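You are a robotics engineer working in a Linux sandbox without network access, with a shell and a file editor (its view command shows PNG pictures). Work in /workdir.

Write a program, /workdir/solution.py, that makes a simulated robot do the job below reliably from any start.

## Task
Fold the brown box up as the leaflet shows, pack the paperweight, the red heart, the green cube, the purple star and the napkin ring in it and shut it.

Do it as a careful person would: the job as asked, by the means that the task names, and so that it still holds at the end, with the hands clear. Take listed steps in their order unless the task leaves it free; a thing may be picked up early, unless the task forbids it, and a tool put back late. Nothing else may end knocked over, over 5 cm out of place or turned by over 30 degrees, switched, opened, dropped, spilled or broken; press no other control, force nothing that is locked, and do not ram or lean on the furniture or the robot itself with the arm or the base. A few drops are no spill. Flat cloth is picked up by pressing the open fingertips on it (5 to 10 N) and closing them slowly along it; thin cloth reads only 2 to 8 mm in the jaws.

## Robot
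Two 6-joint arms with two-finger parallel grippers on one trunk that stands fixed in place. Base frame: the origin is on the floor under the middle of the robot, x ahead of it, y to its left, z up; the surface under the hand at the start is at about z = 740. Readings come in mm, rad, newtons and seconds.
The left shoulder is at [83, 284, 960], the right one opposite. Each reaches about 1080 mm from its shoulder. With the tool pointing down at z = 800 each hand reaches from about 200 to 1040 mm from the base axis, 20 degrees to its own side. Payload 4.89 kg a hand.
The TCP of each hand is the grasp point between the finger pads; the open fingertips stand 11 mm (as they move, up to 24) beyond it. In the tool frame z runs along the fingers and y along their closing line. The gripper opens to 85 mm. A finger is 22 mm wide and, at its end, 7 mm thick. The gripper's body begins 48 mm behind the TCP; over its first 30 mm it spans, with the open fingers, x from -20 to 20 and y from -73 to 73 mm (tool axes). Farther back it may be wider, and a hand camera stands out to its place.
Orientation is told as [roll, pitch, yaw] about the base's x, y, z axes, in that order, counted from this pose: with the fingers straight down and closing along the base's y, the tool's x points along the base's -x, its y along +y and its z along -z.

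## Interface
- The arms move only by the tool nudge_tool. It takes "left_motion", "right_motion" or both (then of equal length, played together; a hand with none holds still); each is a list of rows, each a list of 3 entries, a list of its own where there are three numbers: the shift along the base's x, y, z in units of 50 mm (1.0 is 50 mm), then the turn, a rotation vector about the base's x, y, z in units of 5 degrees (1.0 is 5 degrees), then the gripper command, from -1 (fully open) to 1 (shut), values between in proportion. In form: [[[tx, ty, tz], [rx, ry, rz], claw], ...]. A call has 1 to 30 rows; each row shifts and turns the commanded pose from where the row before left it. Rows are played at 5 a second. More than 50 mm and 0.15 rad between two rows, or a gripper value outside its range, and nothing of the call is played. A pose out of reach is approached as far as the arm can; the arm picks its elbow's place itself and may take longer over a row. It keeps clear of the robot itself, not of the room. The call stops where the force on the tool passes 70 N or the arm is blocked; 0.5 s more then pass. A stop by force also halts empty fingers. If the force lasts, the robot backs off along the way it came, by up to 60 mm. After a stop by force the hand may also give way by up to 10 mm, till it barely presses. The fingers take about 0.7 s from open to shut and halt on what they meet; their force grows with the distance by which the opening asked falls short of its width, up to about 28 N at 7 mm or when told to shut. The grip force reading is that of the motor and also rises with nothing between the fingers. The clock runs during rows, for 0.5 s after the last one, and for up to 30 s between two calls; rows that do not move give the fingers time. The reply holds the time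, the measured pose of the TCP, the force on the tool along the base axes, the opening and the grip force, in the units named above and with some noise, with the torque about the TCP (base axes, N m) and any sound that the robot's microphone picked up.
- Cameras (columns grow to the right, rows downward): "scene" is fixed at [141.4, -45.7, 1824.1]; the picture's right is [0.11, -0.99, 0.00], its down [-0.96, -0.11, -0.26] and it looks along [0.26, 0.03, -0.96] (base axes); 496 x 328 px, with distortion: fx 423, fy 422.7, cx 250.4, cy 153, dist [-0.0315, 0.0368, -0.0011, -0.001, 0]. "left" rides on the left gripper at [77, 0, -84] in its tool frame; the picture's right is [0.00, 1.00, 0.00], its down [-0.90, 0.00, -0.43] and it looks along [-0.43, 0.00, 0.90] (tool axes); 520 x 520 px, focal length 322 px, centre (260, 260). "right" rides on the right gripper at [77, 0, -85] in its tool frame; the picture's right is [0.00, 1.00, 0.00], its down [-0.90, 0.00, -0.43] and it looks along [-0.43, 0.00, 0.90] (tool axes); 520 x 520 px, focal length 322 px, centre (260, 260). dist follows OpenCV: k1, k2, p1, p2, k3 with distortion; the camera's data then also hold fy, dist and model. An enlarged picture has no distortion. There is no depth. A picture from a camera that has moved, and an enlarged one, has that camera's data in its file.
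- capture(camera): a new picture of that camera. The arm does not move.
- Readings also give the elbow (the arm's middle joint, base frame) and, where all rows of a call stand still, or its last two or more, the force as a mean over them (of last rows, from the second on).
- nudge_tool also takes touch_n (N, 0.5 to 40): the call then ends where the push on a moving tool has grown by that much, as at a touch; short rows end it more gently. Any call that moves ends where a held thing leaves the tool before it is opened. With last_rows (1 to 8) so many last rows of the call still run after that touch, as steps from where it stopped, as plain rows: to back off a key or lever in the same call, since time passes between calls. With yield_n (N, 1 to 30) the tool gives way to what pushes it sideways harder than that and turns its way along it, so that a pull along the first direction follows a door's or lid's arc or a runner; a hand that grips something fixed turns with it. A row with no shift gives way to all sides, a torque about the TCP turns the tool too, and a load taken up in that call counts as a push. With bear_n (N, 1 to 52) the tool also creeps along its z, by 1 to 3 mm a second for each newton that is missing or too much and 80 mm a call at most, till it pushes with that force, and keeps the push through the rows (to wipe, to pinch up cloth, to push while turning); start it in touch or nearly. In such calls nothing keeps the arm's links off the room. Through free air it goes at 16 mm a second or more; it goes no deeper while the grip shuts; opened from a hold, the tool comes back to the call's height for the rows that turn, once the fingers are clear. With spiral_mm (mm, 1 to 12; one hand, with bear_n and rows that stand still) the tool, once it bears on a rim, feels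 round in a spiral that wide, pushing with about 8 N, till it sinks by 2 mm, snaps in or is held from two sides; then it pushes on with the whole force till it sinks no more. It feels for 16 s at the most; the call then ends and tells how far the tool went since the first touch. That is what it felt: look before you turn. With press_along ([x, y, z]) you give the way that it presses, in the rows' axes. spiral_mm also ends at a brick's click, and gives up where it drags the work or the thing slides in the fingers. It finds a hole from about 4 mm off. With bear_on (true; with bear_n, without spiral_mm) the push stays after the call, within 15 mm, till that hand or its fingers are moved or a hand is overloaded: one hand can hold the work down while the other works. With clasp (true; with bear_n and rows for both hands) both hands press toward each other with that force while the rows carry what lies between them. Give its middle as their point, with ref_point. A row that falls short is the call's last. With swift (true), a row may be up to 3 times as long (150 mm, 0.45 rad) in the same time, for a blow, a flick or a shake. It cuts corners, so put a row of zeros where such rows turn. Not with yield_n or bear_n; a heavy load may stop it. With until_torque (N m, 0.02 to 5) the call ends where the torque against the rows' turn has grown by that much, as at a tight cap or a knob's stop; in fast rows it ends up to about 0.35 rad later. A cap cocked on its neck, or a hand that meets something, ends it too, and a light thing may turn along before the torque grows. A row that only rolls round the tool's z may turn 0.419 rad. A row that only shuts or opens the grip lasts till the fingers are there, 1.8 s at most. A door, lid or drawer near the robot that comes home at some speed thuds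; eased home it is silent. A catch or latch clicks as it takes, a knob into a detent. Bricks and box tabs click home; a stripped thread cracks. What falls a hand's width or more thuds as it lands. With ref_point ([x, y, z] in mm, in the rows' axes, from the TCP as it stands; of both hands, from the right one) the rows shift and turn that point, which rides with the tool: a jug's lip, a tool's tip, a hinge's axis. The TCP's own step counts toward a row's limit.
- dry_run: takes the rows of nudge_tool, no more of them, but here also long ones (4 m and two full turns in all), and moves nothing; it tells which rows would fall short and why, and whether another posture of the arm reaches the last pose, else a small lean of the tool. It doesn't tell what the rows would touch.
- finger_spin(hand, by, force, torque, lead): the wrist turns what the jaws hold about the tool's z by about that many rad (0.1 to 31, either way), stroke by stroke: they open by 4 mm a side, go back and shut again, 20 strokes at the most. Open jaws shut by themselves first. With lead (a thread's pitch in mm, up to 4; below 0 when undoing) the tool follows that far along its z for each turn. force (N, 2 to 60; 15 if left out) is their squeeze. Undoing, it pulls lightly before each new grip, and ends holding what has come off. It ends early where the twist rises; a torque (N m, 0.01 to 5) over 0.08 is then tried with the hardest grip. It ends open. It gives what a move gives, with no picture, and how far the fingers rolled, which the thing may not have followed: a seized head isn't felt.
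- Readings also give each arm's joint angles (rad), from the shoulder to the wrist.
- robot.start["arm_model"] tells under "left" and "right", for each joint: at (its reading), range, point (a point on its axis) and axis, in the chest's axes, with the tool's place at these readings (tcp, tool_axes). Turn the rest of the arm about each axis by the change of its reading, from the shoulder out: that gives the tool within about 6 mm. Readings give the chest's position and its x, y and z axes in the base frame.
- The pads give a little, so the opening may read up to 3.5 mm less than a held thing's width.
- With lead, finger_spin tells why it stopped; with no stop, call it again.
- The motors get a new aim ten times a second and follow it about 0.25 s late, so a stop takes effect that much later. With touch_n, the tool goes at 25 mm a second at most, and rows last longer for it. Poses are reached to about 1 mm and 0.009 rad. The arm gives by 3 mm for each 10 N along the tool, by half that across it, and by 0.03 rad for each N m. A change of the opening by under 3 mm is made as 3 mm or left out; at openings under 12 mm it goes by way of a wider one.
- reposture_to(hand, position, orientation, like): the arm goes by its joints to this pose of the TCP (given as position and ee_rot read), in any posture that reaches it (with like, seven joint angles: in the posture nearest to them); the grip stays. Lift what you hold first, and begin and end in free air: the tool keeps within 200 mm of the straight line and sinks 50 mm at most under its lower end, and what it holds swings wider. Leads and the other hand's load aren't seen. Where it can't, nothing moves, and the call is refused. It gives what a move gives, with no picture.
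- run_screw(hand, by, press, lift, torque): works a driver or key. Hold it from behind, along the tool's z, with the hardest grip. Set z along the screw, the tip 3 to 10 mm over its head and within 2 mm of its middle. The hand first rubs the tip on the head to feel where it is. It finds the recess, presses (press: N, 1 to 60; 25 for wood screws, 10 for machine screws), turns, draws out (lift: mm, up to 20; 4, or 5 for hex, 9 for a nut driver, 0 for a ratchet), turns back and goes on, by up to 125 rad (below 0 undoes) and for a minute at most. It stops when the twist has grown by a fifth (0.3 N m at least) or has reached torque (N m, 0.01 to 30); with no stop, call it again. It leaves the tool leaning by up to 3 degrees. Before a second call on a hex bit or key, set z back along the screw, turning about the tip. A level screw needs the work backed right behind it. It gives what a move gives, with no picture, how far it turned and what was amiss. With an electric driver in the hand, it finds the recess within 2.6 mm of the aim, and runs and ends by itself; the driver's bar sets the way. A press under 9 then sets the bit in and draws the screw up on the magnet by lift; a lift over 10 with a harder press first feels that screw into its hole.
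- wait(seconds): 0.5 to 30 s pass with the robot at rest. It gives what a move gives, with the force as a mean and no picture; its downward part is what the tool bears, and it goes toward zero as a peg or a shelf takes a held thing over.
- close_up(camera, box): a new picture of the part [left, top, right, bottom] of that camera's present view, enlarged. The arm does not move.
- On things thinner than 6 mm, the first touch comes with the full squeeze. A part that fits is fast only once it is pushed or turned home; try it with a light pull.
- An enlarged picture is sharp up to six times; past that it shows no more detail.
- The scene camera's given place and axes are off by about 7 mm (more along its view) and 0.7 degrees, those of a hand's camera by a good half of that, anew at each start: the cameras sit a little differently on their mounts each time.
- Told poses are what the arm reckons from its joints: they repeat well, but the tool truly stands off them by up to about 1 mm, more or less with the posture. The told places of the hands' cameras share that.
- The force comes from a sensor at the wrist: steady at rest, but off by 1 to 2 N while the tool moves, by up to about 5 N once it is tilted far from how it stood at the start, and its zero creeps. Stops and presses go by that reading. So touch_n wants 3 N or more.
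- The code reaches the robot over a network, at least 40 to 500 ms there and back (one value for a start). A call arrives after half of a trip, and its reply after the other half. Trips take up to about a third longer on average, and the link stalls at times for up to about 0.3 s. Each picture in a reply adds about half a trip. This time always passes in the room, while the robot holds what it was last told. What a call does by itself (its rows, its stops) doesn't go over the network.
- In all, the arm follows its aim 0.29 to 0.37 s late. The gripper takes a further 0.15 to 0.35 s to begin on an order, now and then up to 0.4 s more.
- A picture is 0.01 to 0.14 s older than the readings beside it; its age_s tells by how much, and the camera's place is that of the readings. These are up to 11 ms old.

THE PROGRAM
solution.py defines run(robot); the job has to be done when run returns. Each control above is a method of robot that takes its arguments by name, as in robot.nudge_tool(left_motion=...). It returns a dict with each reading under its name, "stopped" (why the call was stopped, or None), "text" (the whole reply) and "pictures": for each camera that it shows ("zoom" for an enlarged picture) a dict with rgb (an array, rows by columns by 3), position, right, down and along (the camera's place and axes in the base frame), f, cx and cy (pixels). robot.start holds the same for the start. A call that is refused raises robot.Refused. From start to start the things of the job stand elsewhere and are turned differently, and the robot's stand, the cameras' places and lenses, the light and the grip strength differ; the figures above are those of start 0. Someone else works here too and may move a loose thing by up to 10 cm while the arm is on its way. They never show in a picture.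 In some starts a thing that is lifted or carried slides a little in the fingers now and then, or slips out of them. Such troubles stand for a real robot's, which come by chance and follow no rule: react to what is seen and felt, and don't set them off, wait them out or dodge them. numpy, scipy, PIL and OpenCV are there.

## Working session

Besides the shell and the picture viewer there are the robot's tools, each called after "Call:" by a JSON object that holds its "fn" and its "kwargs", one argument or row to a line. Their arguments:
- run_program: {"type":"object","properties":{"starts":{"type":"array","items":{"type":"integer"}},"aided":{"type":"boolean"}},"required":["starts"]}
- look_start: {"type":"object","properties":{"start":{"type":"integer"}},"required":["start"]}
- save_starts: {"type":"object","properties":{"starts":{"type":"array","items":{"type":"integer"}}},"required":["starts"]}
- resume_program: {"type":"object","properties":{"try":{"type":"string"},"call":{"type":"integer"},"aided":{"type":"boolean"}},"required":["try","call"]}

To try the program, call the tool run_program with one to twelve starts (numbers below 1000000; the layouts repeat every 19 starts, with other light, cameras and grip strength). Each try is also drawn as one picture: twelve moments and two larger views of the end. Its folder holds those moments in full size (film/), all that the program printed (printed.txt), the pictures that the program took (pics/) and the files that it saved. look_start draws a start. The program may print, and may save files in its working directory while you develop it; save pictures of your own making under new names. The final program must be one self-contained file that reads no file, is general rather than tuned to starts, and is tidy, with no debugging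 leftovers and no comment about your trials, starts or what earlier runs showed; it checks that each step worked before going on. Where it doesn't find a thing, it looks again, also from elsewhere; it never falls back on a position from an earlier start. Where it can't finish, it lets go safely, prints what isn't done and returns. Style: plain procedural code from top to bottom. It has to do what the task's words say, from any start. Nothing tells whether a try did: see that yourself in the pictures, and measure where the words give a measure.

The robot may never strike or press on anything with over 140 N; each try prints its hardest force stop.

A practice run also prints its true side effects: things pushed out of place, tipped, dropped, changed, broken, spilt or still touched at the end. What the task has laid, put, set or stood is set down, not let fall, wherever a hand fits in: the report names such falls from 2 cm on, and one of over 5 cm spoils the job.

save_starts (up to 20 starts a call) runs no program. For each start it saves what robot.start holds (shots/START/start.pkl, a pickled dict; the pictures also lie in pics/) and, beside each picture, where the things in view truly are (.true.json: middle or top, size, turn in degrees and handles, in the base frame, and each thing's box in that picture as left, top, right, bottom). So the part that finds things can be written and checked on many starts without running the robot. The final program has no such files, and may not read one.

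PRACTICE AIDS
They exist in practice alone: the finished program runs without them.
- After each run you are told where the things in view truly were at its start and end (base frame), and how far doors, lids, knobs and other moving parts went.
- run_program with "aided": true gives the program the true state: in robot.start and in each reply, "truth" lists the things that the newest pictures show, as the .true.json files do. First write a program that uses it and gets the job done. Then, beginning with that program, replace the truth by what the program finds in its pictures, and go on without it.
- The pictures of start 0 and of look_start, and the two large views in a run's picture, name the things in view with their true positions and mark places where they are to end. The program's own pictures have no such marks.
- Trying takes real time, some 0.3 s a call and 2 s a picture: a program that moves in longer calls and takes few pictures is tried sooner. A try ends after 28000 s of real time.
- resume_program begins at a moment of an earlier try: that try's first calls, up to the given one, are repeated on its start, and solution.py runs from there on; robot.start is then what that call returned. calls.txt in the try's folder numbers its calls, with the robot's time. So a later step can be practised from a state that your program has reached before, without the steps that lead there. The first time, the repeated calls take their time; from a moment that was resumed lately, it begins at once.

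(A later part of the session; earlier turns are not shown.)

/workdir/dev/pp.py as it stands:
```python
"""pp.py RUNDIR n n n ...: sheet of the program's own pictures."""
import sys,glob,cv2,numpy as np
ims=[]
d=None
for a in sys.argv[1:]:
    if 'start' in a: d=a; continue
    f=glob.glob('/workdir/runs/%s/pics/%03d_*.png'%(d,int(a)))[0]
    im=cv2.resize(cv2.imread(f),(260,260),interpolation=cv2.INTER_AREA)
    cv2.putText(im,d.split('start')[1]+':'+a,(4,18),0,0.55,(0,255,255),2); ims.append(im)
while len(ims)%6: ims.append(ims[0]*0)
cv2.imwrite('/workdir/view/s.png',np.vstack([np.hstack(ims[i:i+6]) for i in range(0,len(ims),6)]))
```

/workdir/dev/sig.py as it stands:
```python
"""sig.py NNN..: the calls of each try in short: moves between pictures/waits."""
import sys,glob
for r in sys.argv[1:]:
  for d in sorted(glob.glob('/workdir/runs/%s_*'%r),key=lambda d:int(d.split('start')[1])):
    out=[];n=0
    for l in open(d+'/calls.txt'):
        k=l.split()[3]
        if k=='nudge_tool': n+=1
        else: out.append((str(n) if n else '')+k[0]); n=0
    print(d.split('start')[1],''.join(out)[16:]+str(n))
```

Call:
{"fn": "run_program", "kwargs": {
  "starts": [1900,1901,1902,1903,1904,1905,1906,1907,1908,1909,1910,1911]
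}}

```text
start 1900: the program ran to its end; ended at 926 s after 377 calls; force stops 0; side effects: none; picture: runs/070_start1900/film.png
truly, at the start (base frame, mm): brown box middle [476.0, -155.0, 741.0], turned -176.0 degrees; paperweight middle [362.0, 334.0, 757.0], turned -172.0 degrees; brown box inside top [476.0, -157.0, 743.0], turned -176.0 degrees; red heart middle [443.0, 301.0, 757.0], turned -161.0 degrees; green cube middle [375.0, 246.0, 762.0], turned -150.0 degrees; purple star middle [458.0, 212.0, 757.0], turned -139.0 degrees; napkin ring middle [387.0, 159.0, 759.0], turned -128.0 degrees; box leaflet middle [794.0, -71.0, 873.0], turned -85.0 degrees; brown box left side middle [589.0, -148.0, 741.0], turned to 0.0 degrees (shut 90.0, open 0.0); brown box left front ear middle [581.0, -31.0, 741.0], turned to -0.0 degrees (shut 90.0, open 0.0); brown box left back ear middle [596.0, -265.0, 741.0], turned to 0.0 degrees (shut 90.0, open 0.0); brown box front wall middle [468.0, -37.0, 741.0], turned to -0.0 degrees (shut 90.0, open 0.0); brown box wall top middle [466.0, -8.0, 741.0], turned to -0.0 degrees (shut 90.0, open 0.0); brown box back wall middle [483.0, -273.0, 741.0], turned to -0.0 degrees (shut 90.0, open 0.0); brown box inner wall middle [464.0, 22.0, 741.0], turned to -0.0 degrees (shut 90.0, open 0.0); small carrying board middle [412.0, 252.0, 744.0], turned -172.0 degrees
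truly, at the end (base frame, mm): brown box middle [451.0, -259.0, 741.0], turned -179.0 degrees; small carrying board middle [412.0, 252.0, 744.0], turned -172.0 degrees; brown box back wall middle [452.0, -352.0, 768.0], turned to 87.7 degrees (shut 90.0, open 0.0)
truly, parts that move: brown box left side turns from 90 (shut) to 0 (open) degrees: 0 at the start, 0 to 146.8 on the way, 89.4 at the end; brown box left front ear turns from 90 (shut) to 0 (open) degrees: -0 at the start, -27.9 to 157.4 on the way, 89.6 at the end; brown box left back ear turns from 90 (shut) to 0 (open) degrees: 0 at the start, -27.9 to 157.1 on the way, 89.8 at the end; brown box front wall turns from 90 (shut) to 0 (open) degrees: -0 at the start, -0 to 92.7 on the way, 89.5 at the end; brown box wall top turns from 90 (shut) to 0 (open) degrees: -0 at the start, -0 to 92.8 on the way, 87.1 at the end; brown box back wall turns from 90 (shut) to 0 (open) degrees: -0 at the start, -0.2 to 90.5 on the way, 87.7 at the end; brown box inner wall turns from 90 (shut) to 0 (open) degrees: -0 at the start, -0 to 122.9 on the way, 92.1 at the end; brown box lid flap turns from 90 (shut) to 0 (open) degrees: 0 at the start, 0 to 104.4 on the way, 87 at the end
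The box is folded, packed and shut.

start 1901: the program ran to its end; ended at 902 s after 372 calls; force stops 0; side effects: none; picture: runs/070_start1901/film.png
truly, at the start (base frame, mm): brown box middle [503.0, -207.0, 741.0], turned 161.0 degrees; paperweight middle [374.0, 239.0, 757.0], turned -144.0 degrees; brown box inside top [503.0, -209.0, 743.0], turned 161.0 degrees; red heart middle [461.0, 249.0, 757.0], turned -133.0 degrees; green cube middle [426.0, 168.0, 762.0], turned -122.0 degrees; purple star middle [516.0, 177.0, 757.0], turned -111.0 degrees; napkin ring middle [478.0, 97.0, 759.0], turned -100.0 degrees; brown box left front ear middle [648.0, -133.0, 741.0], turned to -0.0 degrees (shut 90.0, open 0.0); brown box left side middle [610.0, -244.0, 741.0], turned to 0.0 degrees (shut 90.0, open 0.0); brown box front wall middle [542.0, -96.0, 741.0], turned to -0.0 degrees (shut 90.0, open 0.0); brown box wall top middle [551.0, -67.0, 741.0], turned to -0.0 degrees (shut 90.0, open 0.0); brown box inner wall middle [561.0, -39.0, 741.0], turned to -0.0 degrees (shut 90.0, open 0.0); box leaflet middle [857.0, -127.0, 873.0], turned -108.0 degrees; brown box left back ear middle [572.0, -355.0, 741.0], turned to 0.0 degrees (shut 90.0, open 0.0); teal t-shirt middle [707.0, 469.0, 786.0], its own corners (two of the hem, then the upper outer ends) [[712.0, 496.0, 786.0], [614.0, 458.0, 741.0], [690.0, 495.0, 741.0], [780.0, 349.0, 741.0]], the middle of its top edge [695.0, 440.0, 747.0], 12% lying open; brown box back wall middle [465.0, -319.0, 741.0], turned to -0.0 degrees (shut 90.0, open 0.0)
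truly, at the end (base frame, mm): brown box middle [451.0, -262.0, 741.0], turned 179.0 degrees; small carrying board middle [457.0, 191.0, 744.0], turned -144.0 degrees; brown box back wall middle [450.0, -355.0, 768.0], turned to 87.8 degrees (shut 90.0, open 0.0)
truly, parts that move: brown box left front ear turns from 90 (shut) to 0 (open) degrees: -0 at the start, -26.2 to 158.1 on the way, 89.6 at the end; brown box left side turns from 90 (shut) to 0 (open) degrees: 0 at the start, 0 to 145.8 on the way, 89.4 at the end; brown box front wall turns from 90 (shut) to 0 (open) degrees: -0 at the start, -0 to 93.6 on the way, 89.5 at the end; brown box wall top turns from 90 (shut) to 0 (open) degrees: -0 at the start, -0 to 92.8 on the way, 86.7 at the end; brown box inner wall turns from 90 (shut) to 0 (open) degrees: -0 at the start, -0 to 123.1 on the way, 92.5 at the end; brown box left back ear turns from 90 (shut) to 0 (open) degrees: 0 at the start, -26.2 to 156.6 on the way, 90.1 at the end; brown box back wall turns from 90 (shut) to 0 (open) degrees: -0 at the start, -0.2 to 90.5 on the way, 87.8 at the end; brown box lid flap turns from 90 (shut) to 0 (open) degrees: 0 at the start, 0 to 104.9 on the way, 86.6 at the end
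The box is folded, packed and shut.

start 1902: the program ran to its end; ended at 877 s after 373 calls; force stops 0; side effects: none; picture: runs/070_start1902/film.png
truly, at the start (base frame, mm): brown box middle [413.0, -248.0, 741.0], turned -169.0 degrees; paperweight middle [491.0, 208.0, 757.0], turned 128.0 degrees; brown box inside top [414.0, -250.0, 743.0], turned -169.0 degrees; red heart middle [503.0, 121.0, 757.0], turned 139.0 degrees; green cube middle [421.0, 154.0, 762.0], turned 150.0 degrees; purple star middle [432.0, 64.0, 757.0], turned 161.0 degrees; napkin ring middle [351.0, 100.0, 759.0], turned 172.0 degrees; brown box left back ear middle [546.0, -343.0, 741.0], turned to 0.0 degrees (shut 90.0, open 0.0); small carrying board middle [444.0, 124.0, 744.0], turned 128.0 degrees; brown box left side middle [525.0, -227.0, 741.0], turned to -0.0 degrees (shut 90.0, open 0.0); brown box back wall middle [435.0, -364.0, 741.0], turned to -0.0 degrees (shut 90.0, open 0.0); brown box left lid wing middle [558.0, -460.0, 741.0], turned to 0.0 degrees (shut 90.0, open 0.0); box leaflet middle [806.0, -243.0, 873.0], turned -100.0 degrees; brown box lid middle [456.0, -475.0, 741.0], turned to 0.0 degrees (shut 90.0, open 0.0); brown box left front ear middle [503.0, -112.0, 741.0], turned to -0.0 degrees (shut 90.0, open 0.0); brown box right back ear middle [324.0, -384.0, 741.0], turned to 0.0 degrees (shut 90.0, open 0.0)
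truly, at the end (base frame, mm): brown box middle [451.0, -256.0, 741.0], turned 180.0 degrees; small carrying board middle [444.0, 124.0, 744.0], turned 128.0 degrees; brown box back wall middle [451.0, -349.0, 768.0], turned to 87.6 degrees (shut 90.0, open 0.0)
truly, parts that move: brown box left back ear turns from 90 (shut) to 0 (open) degrees: 0 at the start, -20.2 to 158.4 on the way, 89.5 at the end; brown box left side turns from 90 (shut) to 0 (open) degrees: -0 at the start, -0 to 143.6 on the way, 89.4 at the end; brown box back wall turns from 90 (shut) to 0 (open) degrees: -0 at the start, -0.2 to 90.5 on the way, 87.6 at the end; brown box left lid wing turns from 90 (shut) to 0 (open) degrees: 0 at the start, 0 to 155.5 on the way, 90.5 at the end; brown box lid turns from 90 (shut) to 0 (open) degrees: 0 at the start, -1.4 to 93 on the way, 93 at the end; brown box left front ear turns from 90 (shut) to 0 (open) degrees: -0 at the start, -20.3 to 160.4 on the way, 89.6 at the end; brown box right back ear turns from 90 (shut) to 0 (open) degrees: 0 at the start, -17.5 to 157.4 on the way, 89.5 at the end; brown box lid flap turns from 90 (shut) to 0 (open) degrees: 0 at the start, 0 to 104.8 on the way, 86.8 at the end
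The box is folded, packed and shut.

start 1903: the program ran to its end; ended at 884 s after 372 calls; force stops 0; side effects: none; picture: runs/070_start1903/film.png
truly, at the start (base frame, mm): brown box middle [436.0, -164.0, 741.0], turned -172.0 degrees; paperweight middle [517.0, 177.0, 757.0], turned 46.0 degrees; brown box inside top [436.0, -166.0, 743.0], turned -172.0 degrees; red heart middle [433.0, 152.0, 757.0], turned 57.0 degrees; green cube middle [453.0, 238.0, 762.0], turned 68.0 degrees; purple star middle [366.0, 214.0, 757.0], turned 79.0 degrees; napkin ring middle [389.0, 299.0, 759.0], turned 90.0 degrees; brown box left side middle [548.0, -149.0, 741.0], turned to 0.0 degrees (shut 90.0, open 0.0); brown box left back ear middle [564.0, -265.0, 741.0], turned to 0.0 degrees (shut 90.0, open 0.0); brown box back wall middle [452.0, -281.0, 741.0], turned to -0.0 degrees (shut 90.0, open 0.0); brown box left front ear middle [532.0, -32.0, 741.0], turned to -0.0 degrees (shut 90.0, open 0.0); teal t-shirt middle [707.0, 518.0, 786.0], its own corners (two of the hem, then the upper outer ends) [[712.0, 546.0, 786.0], [614.0, 508.0, 741.0], [690.0, 544.0, 741.0], [780.0, 399.0, 741.0]], the middle of its top edge [695.0, 489.0, 747.0], 12% lying open; brown box front wall middle [420.0, -47.0, 741.0], turned to -0.0 degrees (shut 90.0, open 0.0); box leaflet middle [791.0, -82.0, 873.0], turned -93.0 degrees; brown box wall top middle [415.0, -18.0, 741.0], turned to -0.0 degrees (shut 90.0, open 0.0); brown box left lid wing middle [570.0, -383.0, 741.0], turned to 0.0 degrees (shut 90.0, open 0.0)
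truly, at the end (base frame, mm): brown box middle [455.0, -255.0, 741.0], turned -178.0 degrees; small carrying board middle [427.0, 211.0, 744.0], turned 46.0 degrees; brown box back wall middle [457.0, -347.0, 768.0], turned to 87.7 degrees (shut 90.0, open 0.0)
truly, parts that move: brown box left side turns from 90 (shut) to 0 (open) degrees: 0 at the start, 0 to 145.1 on the way, 89.4 at the end; brown box left back ear turns from 90 (shut) to 0 (open) degrees: 0 at the start, -24.3 to 157.4 on the way, 89.6 at the end; brown box back wall turns from 90 (shut) to 0 (open) degrees: -0 at the start, -0.3 to 90.5 on the way, 87.7 at the end; brown box left front ear turns from 90 (shut) to 0 (open) degrees: -0 at the start, -24.3 to 159.3 on the way, 89.6 at the end; brown box front wall turns from 90 (shut) to 0 (open) degrees: -0 at the start, -0 to 93 on the way, 89.5 at the end; brown box wall top turns from 90 (shut) to 0 (open) degrees: -0 at the start, -0 to 91.5 on the way, 86 at the end; brown box left lid wing turns from 90 (shut) to 0 (open) degrees: 0 at the start, 0 to 154.1 on the way, 89.9 at the end; brown box lid flap turns from 90 (shut) to 0 (open) degrees: 0 at the start, 0 to 103.6 on the way, 86.7 at the end
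The box is folded, packed and shut.

start 1904: the program ran to its end; ended at 911 s after 392 calls; force stops 0; side effects: none; picture: runs/070_start1904/film.png
truly, at the start (base frame, mm): brown box middle [436.0, -138.0, 741.0], turned 173.0 degrees; paperweight middle [501.0, 179.0, 757.0], turned -144.0 degrees; brown box inside top [436.0, -140.0, 743.0], turned 173.0 degrees; red heart middle [587.0, 189.0, 757.0], turned -133.0 degrees; green cube middle [553.0, 108.0, 762.0], turned -122.0 degrees; purple star middle [643.0, 117.0, 757.0], turned -111.0 degrees; napkin ring middle [605.0, 38.0, 759.0], turned -100.0 degrees; box leaflet middle [757.0, -275.0, 873.0], turned -84.0 degrees; brown box left back ear middle [534.0, -268.0, 741.0], turned to 0.0 degrees (shut 90.0, open 0.0); brown box left side middle [548.0, -151.0, 741.0], turned to 0.0 degrees (shut 90.0, open 0.0); small carrying board middle [584.0, 131.0, 744.0], turned -144.0 degrees; teal t-shirt middle [657.0, 418.0, 786.0], its own corners (two of the hem, then the upper outer ends) [[662.0, 446.0, 786.0], [564.0, 408.0, 741.0], [640.0, 444.0, 741.0], [730.0, 299.0, 741.0]], the middle of its top edge [645.0, 389.0, 747.0], 12% lying open; brown box left lid wing middle [510.0, -383.0, 741.0], turned to 0.0 degrees (shut 90.0, open 0.0); brown box left front ear middle [562.0, -35.0, 741.0], turned to -0.0 degrees (shut 90.0, open 0.0); brown box back wall middle [422.0, -256.0, 741.0], turned to -0.0 degrees (shut 90.0, open 0.0); brown box inner wall middle [457.0, 38.0, 741.0], turned to -0.0 degrees (shut 90.0, open 0.0)
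truly, at the end (base frame, mm): brown box middle [456.0, -256.0, 741.0], turned -176.0 degrees; small carrying board middle [584.0, 131.0, 744.0], turned -144.0 degrees; brown box back wall middle [462.0, -348.0, 768.0], turned to 87.7 degrees (shut 90.0, open 0.0); teal t-shirt middle [657.0, 418.0, 786.0], its own corners (two of the hem, then the upper outer ends) [[662.0, 446.0, 786.0], [564.0, 408.0, 741.0], [640.0, 444.0, 741.0], [730.0, 299.0, 741.0]], the middle of its top edge [645.0, 389.0, 747.0], 12% lying open
truly, parts that move: brown box left back ear turns from 90 (shut) to 0 (open) degrees: 0 at the start, -27.7 to 158.5 on the way, 89.5 at the end; brown box left side turns from 90 (shut) to 0 (open) degrees: 0 at the start, 0 to 146.3 on the way, 89.4 at the end; brown box left lid wing turns from 90 (shut) to 0 (open) degrees: 0 at the start, 0 to 154.4 on the way, 89.9 at the end; brown box left front ear turns from 90 (shut) to 0 (open) degrees: -0 at the start, -27.7 to 156.3 on the way, 89.6 at the end; brown box back wall turns from 90 (shut) to 0 (open) degrees: -0 at the start, -0.1 to 90.5 on the way, 87.7 at the end; brown box inner wall turns from 90 (shut) to 0 (open) degrees: -0 at the start, -0 to 123.7 on the way, 92.9 at the end; brown box lid flap turns from 90 (shut) to 0 (open) degrees: 0 at the start, 0 to 105.8 on the way, 86.5 at the end; brown box lid turns from 90 (shut) to 0 (open) degrees: 0 at the start, -1.2 to 93.2 on the way, 93.2 at the end
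The box is folded, packed and shut.

start 1905: the program ran to its end; ended at 930 s after 366 calls; force stops 0; side effects: none; picture: runs/070_start1905/film.png
truly, at the start (base frame, mm): brown box middle [496.0, -262.0, 741.0], turned 155.0 degrees; paperweight middle [507.0, 263.0, 757.0], turned 178.0 degrees; brown box inside top [495.0, -263.0, 743.0], turned 155.0 degrees; red heart middle [581.0, 217.0, 757.0], turned -171.0 degrees; green cube middle [504.0, 175.0, 762.0], turned -160.0 degrees; purple star middle [579.0, 126.0, 757.0], turned -149.0 degrees; napkin ring middle [500.0, 87.0, 759.0], turned -138.0 degrees; box leaflet middle [793.0, -172.0, 873.0], turned -84.0 degrees; brown box left front ear middle [648.0, -203.0, 741.0], turned to -0.0 degrees (shut 90.0, open 0.0); brown box front wall middle [547.0, -155.0, 741.0], turned to -0.0 degrees (shut 90.0, open 0.0); brown box wall top middle [559.0, -128.0, 741.0], turned to -0.0 degrees (shut 90.0, open 0.0); brown box inner wall middle [572.0, -101.0, 741.0], turned to -0.0 degrees (shut 90.0, open 0.0); brown box left side middle [599.0, -310.0, 741.0], turned to 0.0 degrees (shut 90.0, open 0.0); teal t-shirt middle [707.0, 469.0, 786.0], its own corners (two of the hem, then the upper outer ends) [[712.0, 496.0, 786.0], [614.0, 458.0, 741.0], [690.0, 495.0, 741.0], [780.0, 349.0, 741.0]], the middle of its top edge [695.0, 440.0, 747.0], 12% lying open; brown box right front ear middle [444.0, -107.0, 741.0], turned to -0.0 degrees (shut 90.0, open 0.0); small carrying board middle [542.0, 173.0, 744.0], turned 178.0 degrees
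truly, at the end (base frame, mm): brown box middle [453.0, -259.0, 741.0], turned -179.0 degrees; small carrying board middle [542.0, 173.0, 744.0], turned 178.0 degrees; brown box back wall middle [454.0, -352.0, 768.0], turned to 87.9 degrees (shut 90.0, open 0.0)
truly, parts that move: brown box left front ear turns from 90 (shut) to 0 (open) degrees: -0 at the start, -27.9 to 158.6 on the way, 89.6 at the end; brown box front wall turns from 90 (shut) to 0 (open) degrees: -0 at the start, -0 to 93.1 on the way, 89.5 at the end; brown box wall top turns from 90 (shut) to 0 (open) degrees: -0 at the start, -0 to 91.8 on the way, 86.1 at the end; brown box inner wall turns from 90 (shut) to 0 (open) degrees: -0 at the start, -0 to 122.1 on the way, 93.1 at the end; brown box left side turns from 90 (shut) to 0 (open) degrees: 0 at the start, 0 to 146.6 on the way, 89.5 at the end; brown box right front ear turns from 90 (shut) to 0 (open) degrees: -0 at the start, -15.8 to 161.1 on the way, 89.6 at the end; brown box lid flap turns from 90 (shut) to 0 (open) degrees: 0 at the start, 0 to 108.7 on the way, 86.4 at the end; brown box left lid wing turns from 90 (shut) to 0 (open) degrees: 0 at the start, 0 to 156.1 on the way, 91.4 at the end
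The box is folded, packed and shut.

start 1906: the program ran to its end; ended at 1010 s after 371 calls; force stops 0; side effects: none; picture: runs/070_start1906/film.png
truly, at the start (base frame, mm): brown box middle [458.0, -176.0, 741.0], turned 160.0 degrees; paperweight middle [431.0, 166.0, 757.0], turned 26.0 degrees; brown box inside top [457.0, -178.0, 743.0], turned 160.0 degrees; red heart middle [343.0, 171.0, 757.0], turned 37.0 degrees; green cube middle [392.0, 245.0, 762.0], turned 48.0 degrees; purple star middle [302.0, 252.0, 757.0], turned 59.0 degrees; napkin ring middle [353.0, 324.0, 759.0], turned 70.0 degrees; teal t-shirt middle [657.0, 518.0, 786.0], its own corners (two of the hem, then the upper outer ends) [[662.0, 546.0, 786.0], [564.0, 508.0, 741.0], [640.0, 544.0, 741.0], [730.0, 399.0, 741.0]], the middle of its top edge [645.0, 489.0, 747.0], 12% lying open; box leaflet middle [733.0, -212.0, 873.0], turned -99.0 degrees; brown box left front ear middle [604.0, -104.0, 741.0], turned to -0.0 degrees (shut 90.0, open 0.0); brown box left side middle [564.0, -214.0, 741.0], turned to -0.0 degrees (shut 90.0, open 0.0); brown box front wall middle [498.0, -65.0, 741.0], turned to -0.0 degrees (shut 90.0, open 0.0); brown box wall top middle [508.0, -37.0, 741.0], turned to -0.0 degrees (shut 90.0, open 0.0); brown box inner wall middle [518.0, -9.0, 741.0], turned to -0.0 degrees (shut 90.0, open 0.0); brown box left back ear middle [525.0, -325.0, 741.0], turned to 0.0 degrees (shut 90.0, open 0.0); brown box right front ear middle [391.0, -27.0, 741.0], turned to -0.0 degrees (shut 90.0, open 0.0)
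truly, at the end (base frame, mm): brown box middle [449.0, -260.0, 741.0], turned -179.0 degrees; small carrying board middle [357.0, 228.0, 744.0], turned 26.0 degrees; brown box back wall middle [451.0, -353.0, 768.0], turned to 87.7 degrees (shut 90.0, open 0.0); brown box right back ear middle [394.0, -349.0, 768.0], turned to 89.6 degrees (shut 90.0, open 0.0)
truly, parts that move: brown box left front ear turns from 90 (shut) to 0 (open) degrees: -0 at the start, -27.5 to 158.3 on the way, 89.6 at the end; brown box left side turns from 90 (shut) to 0 (open) degrees: -0 at the start, -0 to 146.2 on the way, 89.4 at the end; brown box front wall turns from 90 (shut) to 0 (open) degrees: -0 at the start, -0 to 92.7 on the way, 89.5 at the end; brown box wall top turns from 90 (shut) to 0 (open) degrees: -0 at the start, -0 to 91.8 on the way, 85.9 at the end; brown box inner wall turns from 90 (shut) to 0 (open) degrees: -0 at the start, -0 to 123.4 on the way, 93.3 at the end; brown box left back ear turns from 90 (shut) to 0 (open) degrees: 0 at the start, -27.5 to 157 on the way, 89.5 at the end; brown box right front ear turns from 90 (shut) to 0 (open) degrees: -0 at the start, -22.2 to 160.1 on the way, 89.6 at the end; brown box lid flap turns from 90 (shut) to 0 (open) degrees: 0 at the start, 0 to 102.7 on the way, 86.8 at the end
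The box is folded, packed and shut.

start 1907: the program ran to its end; ended at 965 s after 378 calls; force stops 0; side effects: none; picture: runs/070_start1907/film.png
truly, at the start (base frame, mm): brown box middle [477.0, 54.0, 741.0], turned 178.0 degrees; paperweight middle [692.0, 328.0, 757.0], turned 70.0 degrees; brown box inside top [477.0, 53.0, 743.0], turned 178.0 degrees; red heart middle [626.0, 271.0, 757.0], turned 81.0 degrees; green cube middle [609.0, 358.0, 762.0], turned 92.0 degrees; purple star middle [539.0, 301.0, 757.0], turned 103.0 degrees; napkin ring middle [527.0, 388.0, 759.0], turned 114.0 degrees; brown box left side middle [591.0, 50.0, 741.0], turned to 0.0 degrees (shut 90.0, open 0.0); brown box left back ear middle [586.0, -68.0, 741.0], turned to 0.0 degrees (shut 90.0, open 0.0); brown box back wall middle [473.0, -64.0, 741.0], turned to -0.0 degrees (shut 90.0, open 0.0); box leaflet middle [780.0, -109.0, 873.0], turned -92.0 degrees; brown box left front ear middle [595.0, 167.0, 741.0], turned to -0.0 degrees (shut 90.0, open 0.0); brown box front wall middle [482.0, 173.0, 741.0], turned to -0.0 degrees (shut 90.0, open 0.0); brown box left lid wing middle [571.0, -184.0, 741.0], turned to 0.0 degrees (shut 90.0, open 0.0); brown box right side middle [364.0, 59.0, 741.0], turned to 0.0 degrees (shut 90.0, open 0.0); brown box wall top middle [484.0, 202.0, 741.0], turned to -0.0 degrees (shut 90.0, open 0.0)
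truly, at the end (base frame, mm): brown box middle [450.0, -260.0, 741.0], turned -179.0 degrees; brown box back wall middle [451.0, -353.0, 768.0], turned to 87.7 degrees (shut 90.0, open 0.0); small carrying board middle [597.0, 324.0, 744.0], turned 70.0 degrees; brown box right back ear middle [394.0, -349.0, 768.0], turned to 90.1 degrees (shut 90.0, open 0.0)
truly, parts that move: brown box left side turns from 90 (shut) to 0 (open) degrees: 0 at the start, 0 to 146.2 on the way, 89.4 at the end; brown box left back ear turns from 90 (shut) to 0 (open) degrees: 0 at the start, -27.3 to 157.3 on the way, 90.1 at the end; brown box back wall turns from 90 (shut) to 0 (open) degrees: -0 at the start, -0.2 to 90.5 on the way, 87.7 at the end; brown box left front ear turns from 90 (shut) to 0 (open) degrees: -0 at the start, -27.3 to 159.5 on the way, 89.6 at the end; brown box front wall turns from 90 (shut) to 0 (open) degrees: -0 at the start, -0 to 91.7 on the way, 89.5 at the end; brown box left lid wing turns from 90 (shut) to 0 (open) degrees: 0 at the start, 0 to 155.9 on the way, 91.2 at the end; brown box right side turns from 90 (shut) to 0 (open) degrees: 0 at the start, 0 to 144.2 on the way, 89.4 at the end; brown box wall top turns from 90 (shut) to 0 (open) degrees: -0 at the start, -0.1 to 92.2 on the way, 86.2 at the end
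The box is folded, packed and shut.

start 1908: the program ran to its end; ended at 942 s after 374 calls; force stops 0; side effects: none; picture: runs/070_start1908/film.png
truly, at the start (base frame, mm): brown box middle [455.0, -165.0, 741.0], turned 165.0 degrees; paperweight middle [495.0, 196.0, 757.0], turned 89.0 degrees; brown box inside top [454.0, -167.0, 743.0], turned 165.0 degrees; red heart middle [451.0, 121.0, 757.0], turned 100.0 degrees; green cube middle [407.0, 197.0, 762.0], turned 111.0 degrees; purple star middle [360.0, 120.0, 757.0], turned 122.0 degrees; napkin ring middle [319.0, 198.0, 759.0], turned 133.0 degrees; brown box left side middle [564.0, -194.0, 741.0], turned to 0.0 degrees (shut 90.0, open 0.0); brown box left back ear middle [534.0, -307.0, 741.0], turned to 0.0 degrees (shut 90.0, open 0.0); brown box back wall middle [425.0, -279.0, 741.0], turned to -0.0 degrees (shut 90.0, open 0.0); brown box left front ear middle [594.0, -80.0, 741.0], turned to -0.0 degrees (shut 90.0, open 0.0); brown box front wall middle [485.0, -50.0, 741.0], turned to -0.0 degrees (shut 90.0, open 0.0); brown box wall top middle [492.0, -22.0, 741.0], turned to -0.0 degrees (shut 90.0, open 0.0); brown box right side middle [345.0, -136.0, 741.0], turned to 0.0 degrees (shut 90.0, open 0.0); brown box inner wall middle [500.0, 7.0, 741.0], turned to -0.0 degrees (shut 90.0, open 0.0); brown box right back ear middle [316.0, -250.0, 741.0], turned to 0.0 degrees (shut 90.0, open 0.0)
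truly, at the end (base frame, mm): brown box middle [456.0, -259.0, 741.0], turned -178.0 degrees; small carrying board middle [406.0, 159.0, 744.0], turned 89.0 degrees; brown box back wall middle [459.0, -351.0, 768.0], turned to 87.8 degrees (shut 90.0, open 0.0)
truly, parts that move: brown box left side turns from 90 (shut) to 0 (open) degrees: 0 at the start, 0 to 146.2 on the way, 89.4 at the end; brown box left back ear turns from 90 (shut) to 0 (open) degrees: 0 at the start, -27.4 to 158.4 on the way, 90.3 at the end; brown box back wall turns from 90 (shut) to 0 (open) degrees: -0 at the start, -0.4 to 90.5 on the way, 87.8 at the end; brown box left front ear turns from 90 (shut) to 0 (open) degrees: -0 at the start, -27.5 to 156.3 on the way, 89.6 at the end; brown box front wall turns from 90 (shut) to 0 (open) degrees: -0 at the start, -0.1 to 93.1 on the way, 89.5 at the end; brown box wall top turns from 90 (shut) to 0 (open) degrees: -0 at the start, -0 to 92.1 on the way, 86.7 at the end; brown box right side turns from 90 (shut) to 0 (open) degrees: 0 at the start, 0 to 141.7 on the way, 89.5 at the end; brown box inner wall turns from 90 (shut) to 0 (open) degrees: -0 at the start, -0 to 122.2 on the way, 92.5 at the end
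The box is folded, packed and shut.

start 1909: the program ran to its end; ended at 1020 s after 371 calls; force stops 0; side effects: none; picture: runs/070_start1909/film.png
truly, at the start (base frame, mm): brown box middle [404.0, -183.0, 741.0], turned -173.0 degrees; paperweight middle [375.0, 76.0, 757.0], turned -77.0 degrees; brown box inside top [404.0, -185.0, 743.0], turned -173.0 degrees; red heart middle [400.0, 159.0, 757.0], turned -66.0 degrees; green cube middle [460.0, 95.0, 762.0], turned -55.0 degrees; purple star middle [488.0, 181.0, 757.0], turned -44.0 degrees; napkin ring middle [546.0, 115.0, 759.0], turned -33.0 degrees; small carrying board middle [452.0, 132.0, 744.0], turned -77.0 degrees; brown box left side middle [516.0, -170.0, 741.0], turned to 0.0 degrees (shut 90.0, open 0.0); brown box left back ear middle [530.0, -287.0, 741.0], turned to 0.0 degrees (shut 90.0, open 0.0); brown box left front ear middle [503.0, -54.0, 741.0], turned to -0.0 degrees (shut 90.0, open 0.0); brown box back wall middle [418.0, -301.0, 741.0], turned to -0.0 degrees (shut 90.0, open 0.0); teal t-shirt middle [707.0, 468.0, 786.0], its own corners (two of the hem, then the upper outer ends) [[712.0, 496.0, 786.0], [614.0, 458.0, 741.0], [690.0, 494.0, 741.0], [780.0, 349.0, 741.0]], the middle of its top edge [695.0, 439.0, 747.0], 12% lying open; brown box front wall middle [390.0, -66.0, 741.0], turned to -0.0 degrees (shut 90.0, open 0.0); brown box left lid wing middle [533.0, -405.0, 741.0], turned to 0.0 degrees (shut 90.0, open 0.0); brown box wall top middle [387.0, -36.0, 741.0], turned to -0.0 degrees (shut 90.0, open 0.0)
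truly, at the end (base frame, mm): brown box middle [455.0, -253.0, 741.0], turned -176.0 degrees; small carrying board middle [452.0, 132.0, 744.0], turned -77.0 degrees; brown box right back ear middle [404.0, -345.0, 768.0], turned to 89.6 degrees (shut 90.0, open 0.0); brown box back wall middle [462.0, -345.0, 768.0], turned to 87.7 degrees (shut 90.0, open 0.0)
truly, parts that move: brown box left side turns from 90 (shut) to 0 (open) degrees: 0 at the start, 0 to 145.6 on the way, 89.5 at the end; brown box left back ear turns from 90 (shut) to 0 (open) degrees: 0 at the start, -25.7 to 159.3 on the way, 89.6 at the end; brown box left front ear turns from 90 (shut) to 0 (open) degrees: -0 at the start, -25.7 to 157.4 on the way, 89.6 at the end; brown box back wall turns from 90 (shut) to 0 (open) degrees: -0 at the start, -0.2 to 90.5 on the way, 87.7 at the end; brown box front wall turns from 90 (shut) to 0 (open) degrees: -0 at the start, -0 to 92.7 on the way, 89.5 at the end; brown box left lid wing turns from 90 (shut) to 0 (open) degrees: 0 at the start, 0 to 155.7 on the way, 91.3 at the end; brown box wall top turns from 90 (shut) to 0 (open) degrees: -0 at the start, -0 to 91.8 on the way, 85.9 at the end; brown box lid flap turns from 90 (shut) to 0 (open) degrees: 0 at the start, 0 to 106.7 on the way, 86.1 at the end
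The box is folded, packed and shut.

start 1910: the program ran to its end; ended at 306 s after 112 calls; force stops 0; side effects: none; picture: runs/070_start1910/film.png
truly, at the start (base frame, mm): brown box middle [499.0, -239.0, 741.0], turned 155.0 degrees; paperweight middle [390.0, 87.0, 757.0], turned -8.0 degrees; brown box inside top [499.0, -241.0, 743.0], turned 155.0 degrees; red heart middle [321.0, 140.0, 757.0], turned 3.0 degrees; green cube middle [403.0, 174.0, 762.0], turned 14.0 degrees; purple star middle [333.0, 230.0, 757.0], turned 25.0 degrees; napkin ring middle [415.0, 261.0, 759.0], turned 36.0 degrees; box leaflet middle [797.0, -197.0, 873.0], turned -77.0 degrees; brown box left side middle [602.0, -286.0, 741.0], turned to 0.0 degrees (shut 90.0, open 0.0); brown box left front ear middle [651.0, -179.0, 741.0], turned to -0.0 degrees (shut 90.0, open 0.0); brown box left back ear middle [553.0, -393.0, 741.0], turned to 0.0 degrees (shut 90.0, open 0.0); teal t-shirt middle [707.0, 469.0, 786.0], its own corners (two of the hem, then the upper outer ends) [[712.0, 496.0, 786.0], [614.0, 458.0, 741.0], [690.0, 495.0, 741.0], [780.0, 349.0, 741.0]], the middle of its top edge [695.0, 440.0, 747.0], 12% lying open; brown box front wall middle [549.0, -131.0, 741.0], turned to -0.0 degrees (shut 90.0, open 0.0); brown box wall top middle [561.0, -104.0, 741.0], turned to -0.0 degrees (shut 90.0, open 0.0); brown box back wall middle [450.0, -347.0, 741.0], turned to -0.0 degrees (shut 90.0, open 0.0); brown box inner wall middle [573.0, -77.0, 741.0], turned to -0.0 degrees (shut 90.0, open 0.0)
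truly, at the end (base frame, mm): brown box middle [431.0, -240.0, 741.0], turned 168.0 degrees; paperweight middle [390.0, 87.0, 757.0], turned -8.0 degrees; brown box inside top [430.0, -242.0, 743.0], turned 168.0 degrees; red heart middle [321.0, 140.0, 757.0], turned 3.0 degrees; green cube middle [403.0, 174.0, 762.0], turned 14.0 degrees; purple star middle [333.0, 230.0, 757.0], turned 25.0 degrees; napkin ring middle [415.0, 261.0, 759.0], turned 36.0 degrees; small carrying board middle [365.0, 179.0, 744.0], turned -8.0 degrees; brown box lid flap middle [360.0, -573.0, 742.0], turned to 0.0 degrees (shut 90.0, open 0.0); brown box left lid wing middle [483.0, -491.0, 742.0], turned to 0.1 degrees (shut 90.0, open 0.0); brown box lid middle [383.0, -467.0, 741.0], turned to -0.0 degrees (shut 90.0, open 0.0); brown box left back ear middle [498.0, -375.0, 767.0], turned to 0.2 degrees (shut 90.0, open 0.0); brown box right lid wing middle [282.0, -449.0, 742.0], turned to 0.0 degrees (shut 90.0, open 0.0); brown box back wall middle [406.0, -356.0, 741.0], turned to -0.0 degrees (shut 90.0, open 0.0); brown box right back ear middle [316.0, -336.0, 767.0], turned to -6.5 degrees (shut 90.0, open 0.0); brown box inner wall middle [468.0, -67.0, 742.0], turned to -0.0 degrees (shut 90.0, open 0.0)
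truly, parts that move: brown box left side turns from 90 (shut) to 0 (open) degrees: 0 at the start, 0 to 125.4 on the way, 74.1 at the end; brown box left front ear turns from 90 (shut) to 0 (open) degrees: -0 at the start, -0 to -0 on the way, 0 at the end; brown box left back ear turns from 90 (shut) to 0 (open) degrees: 0 at the start, 0 to 0.3 on the way, 0.2 at the end; brown box front wall turns from 90 (shut) to 0 (open) degrees: -0 at the start, -0 to 0.1 on the way, 0.1 at the end; brown box wall top turns from 90 (shut) to 0 (open) degrees: -0 at the start, -0 to -0 on the way, -0 at the end; brown box back wall turns from 90 (shut) to 0 (open) degrees: -0 at the start, -0 to 0.2 on the way, -0 at the end; brown box inner wall turns from 90 (shut) to 0 (open) degrees: -0 at the start, -0 to -0 on the way, -0 at the end; brown box lid flap turns from 90 (shut) to 0 (open) degrees: 0 at the start, 0 to 0 on the way, 0 at the end
Stopped, because the far side did not stay folded.
Not done: folding the sides up, folding the ears in, folding the front wall up, rolling the inner wall in, locking its tabs, folding the back wall up, folding the wings and the flap in, setting the box on its floor, packing the things, shutting the lid.

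start 1911: the program ran to its end; ended at 939 s after 363 calls; force stops 0; side effects: none; picture: runs/070_start1911/film.png
truly, at the start (base frame, mm): brown box middle [440.0, -99.0, 741.0], turned -148.0 degrees; paperweight middle [492.0, 177.0, 757.0], turned -79.0 degrees; brown box inside top [441.0, -100.0, 743.0], turned -148.0 degrees; red heart middle [521.0, 260.0, 757.0], turned -68.0 degrees; green cube middle [579.0, 193.0, 762.0], turned -57.0 degrees; purple star middle [610.0, 278.0, 757.0], turned -46.0 degrees; napkin ring middle [666.0, 209.0, 759.0], turned -35.0 degrees; brown box left back ear middle [599.0, -138.0, 741.0], turned to 0.0 degrees (shut 90.0, open 0.0); brown box left side middle [536.0, -38.0, 741.0], turned to 0.0 degrees (shut 90.0, open 0.0); brown box back wall middle [504.0, -199.0, 741.0], turned to -0.0 degrees (shut 90.0, open 0.0); small carrying board middle [572.0, 231.0, 744.0], turned -79.0 degrees; brown box left lid wing middle [653.0, -242.0, 741.0], turned to 0.0 degrees (shut 90.0, open 0.0); brown box lid middle [564.0, -294.0, 741.0], turned to 0.0 degrees (shut 90.0, open 0.0); brown box left front ear middle [473.0, 61.0, 741.0], turned to -0.0 degrees (shut 90.0, open 0.0); brown box front wall middle [377.0, 1.0, 741.0], turned to -0.0 degrees (shut 90.0, open 0.0); brown box right back ear middle [408.0, -258.0, 741.0], turned to 0.0 degrees (shut 90.0, open 0.0)
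truly, at the end (base frame, mm): brown box middle [450.0, -263.0, 741.0], turned -180.0 degrees; small carrying board middle [572.0, 231.0, 744.0], turned -79.0 degrees; brown box back wall middle [451.0, -356.0, 768.0], turned to 87.7 degrees (shut 90.0, open 0.0); brown box right back ear middle [393.0, -352.0, 768.0], turned to 89.5 degrees (shut 90.0, open 0.0)
truly, parts that move: brown box left back ear turns from 90 (shut) to 0 (open) degrees: 0 at the start, -27.9 to 157.2 on the way, 89.5 at the end; brown box left side turns from 90 (shut) to 0 (open) degrees: 0 at the start, 0 to 146.7 on the way, 89.4 at the end; brown box back wall turns from 90 (shut) to 0 (open) degrees: -0 at the start, -0.2 to 90.5 on the way, 87.7 at the end; brown box left lid wing turns from 90 (shut) to 0 (open) degrees: 0 at the start, 0 to 155.2 on the way, 90.7 at the end; brown box lid turns from 90 (shut) to 0 (open) degrees: 0 at the start, -1.3 to 93.2 on the way, 93.2 at the end; brown box left front ear turns from 90 (shut) to 0 (open) degrees: -0 at the start, -27.9 to 160.9 on the way, 89.6 at the end; brown box front wall turns from 90 (shut) to 0 (open) degrees: -0 at the start, -0.1 to 92.6 on the way, 89.5 at the end; brown box right back ear turns from 90 (shut) to 0 (open) degrees: 0 at the start, -27.9 to 160 on the way, 89.5 at the end
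The box is folded, packed and shut.
```

```bash
cd /workdir && python3 dev/sig.py 070 | cut -c1-150 | sed -n '5p;11p'; ls runs/070_start1910/pics/*.png | xargs -n1 basename | tr '\n' ' '; N=$(ls runs/070_start1910/pics/*.png | xargs -n1 basename | tail -9 | cut -c1-3 | sed 's/^0*//' | tr '\n' ' '); python3 dev/pp.py 070_start1910 $N; python3 - <<'E'
import cv2,glob
s=cv2.imread('/workdir/view/s.png')
fs=sorted(glob.glob('/workdir/runs/070_start1910/film/*.png')); print([f[-9:] for f in fs])
s[260:520,780:1170]=cv2.resize(cv2.imread(fs[-4]),(390,260)); s[260:520,1170:1560]=cv2.resize(cv2.imread(fs[-2]),(390,260))
cv2.imwrite('/workdir/view/s.png',s)
E
sed -n 54,92p runs/070_start1910/calls.txt | awk '{printf "%s:%s%s ", $1,$2,substr($4,1,1)}'
```

```text
1904 c11w3c4c7c6c17w3c2w4w3c4c6c2w4w3c1c14w2c23w1w6c2c4w4c6c12w3c12w3c12w3c4c8c2c1c1c10c1c1c1c10c1c1c1c7c1c1c10c1c1c1c10c1c1c1c6c1c1c1c10c1c1c9w3w2c2c
1910 c15w3c4c7c6c16w3c2w3c2w3c2w3c6
000_left.png 000_right.png 000_scene.png 002_left.png 003_right.png 008_left.png 010_left.png 013_left.png 017_right.png 019_right.png 022_right.png 032_right.png 059_right.png 065_right.png 076_right.png 086_right.png 111_right.png 120_right.png 128_right.png 136_right.png ['00_0s.png', '1_23s.png', '2_45s.png', '3_72s.png', '4_91s.png', '_112s.png', '_130s.png', '_155s.png', '_185s.png', '_219s.png', '_259s.png', '_306s.png']
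54:145.0n 55:146.8n 56:151.0n 57:151.3c 58:154.8n 59:159.2n 60:164.1n 61:166.1n 62:168.7n 63:174.0n 64:174.3c 65:179.1n 66:181.3n 67:182.7n 68:185.0n 69:186.8n 70:189.3n 71:191.0n 72:194.0n 73:195.3n 74:196.7n 75:198.8n 76:200.6n 77:202.4n 78:204.3n 79:207.3n 80:209.9n 81:215.7w 82:217.7n 83:219.3n 84:223.7n 85:224.1c 86:228.8n 87:231.7n 88:237.6w 89:239.6n 90:241.3n 91:245.7n 92:246.0c 
```

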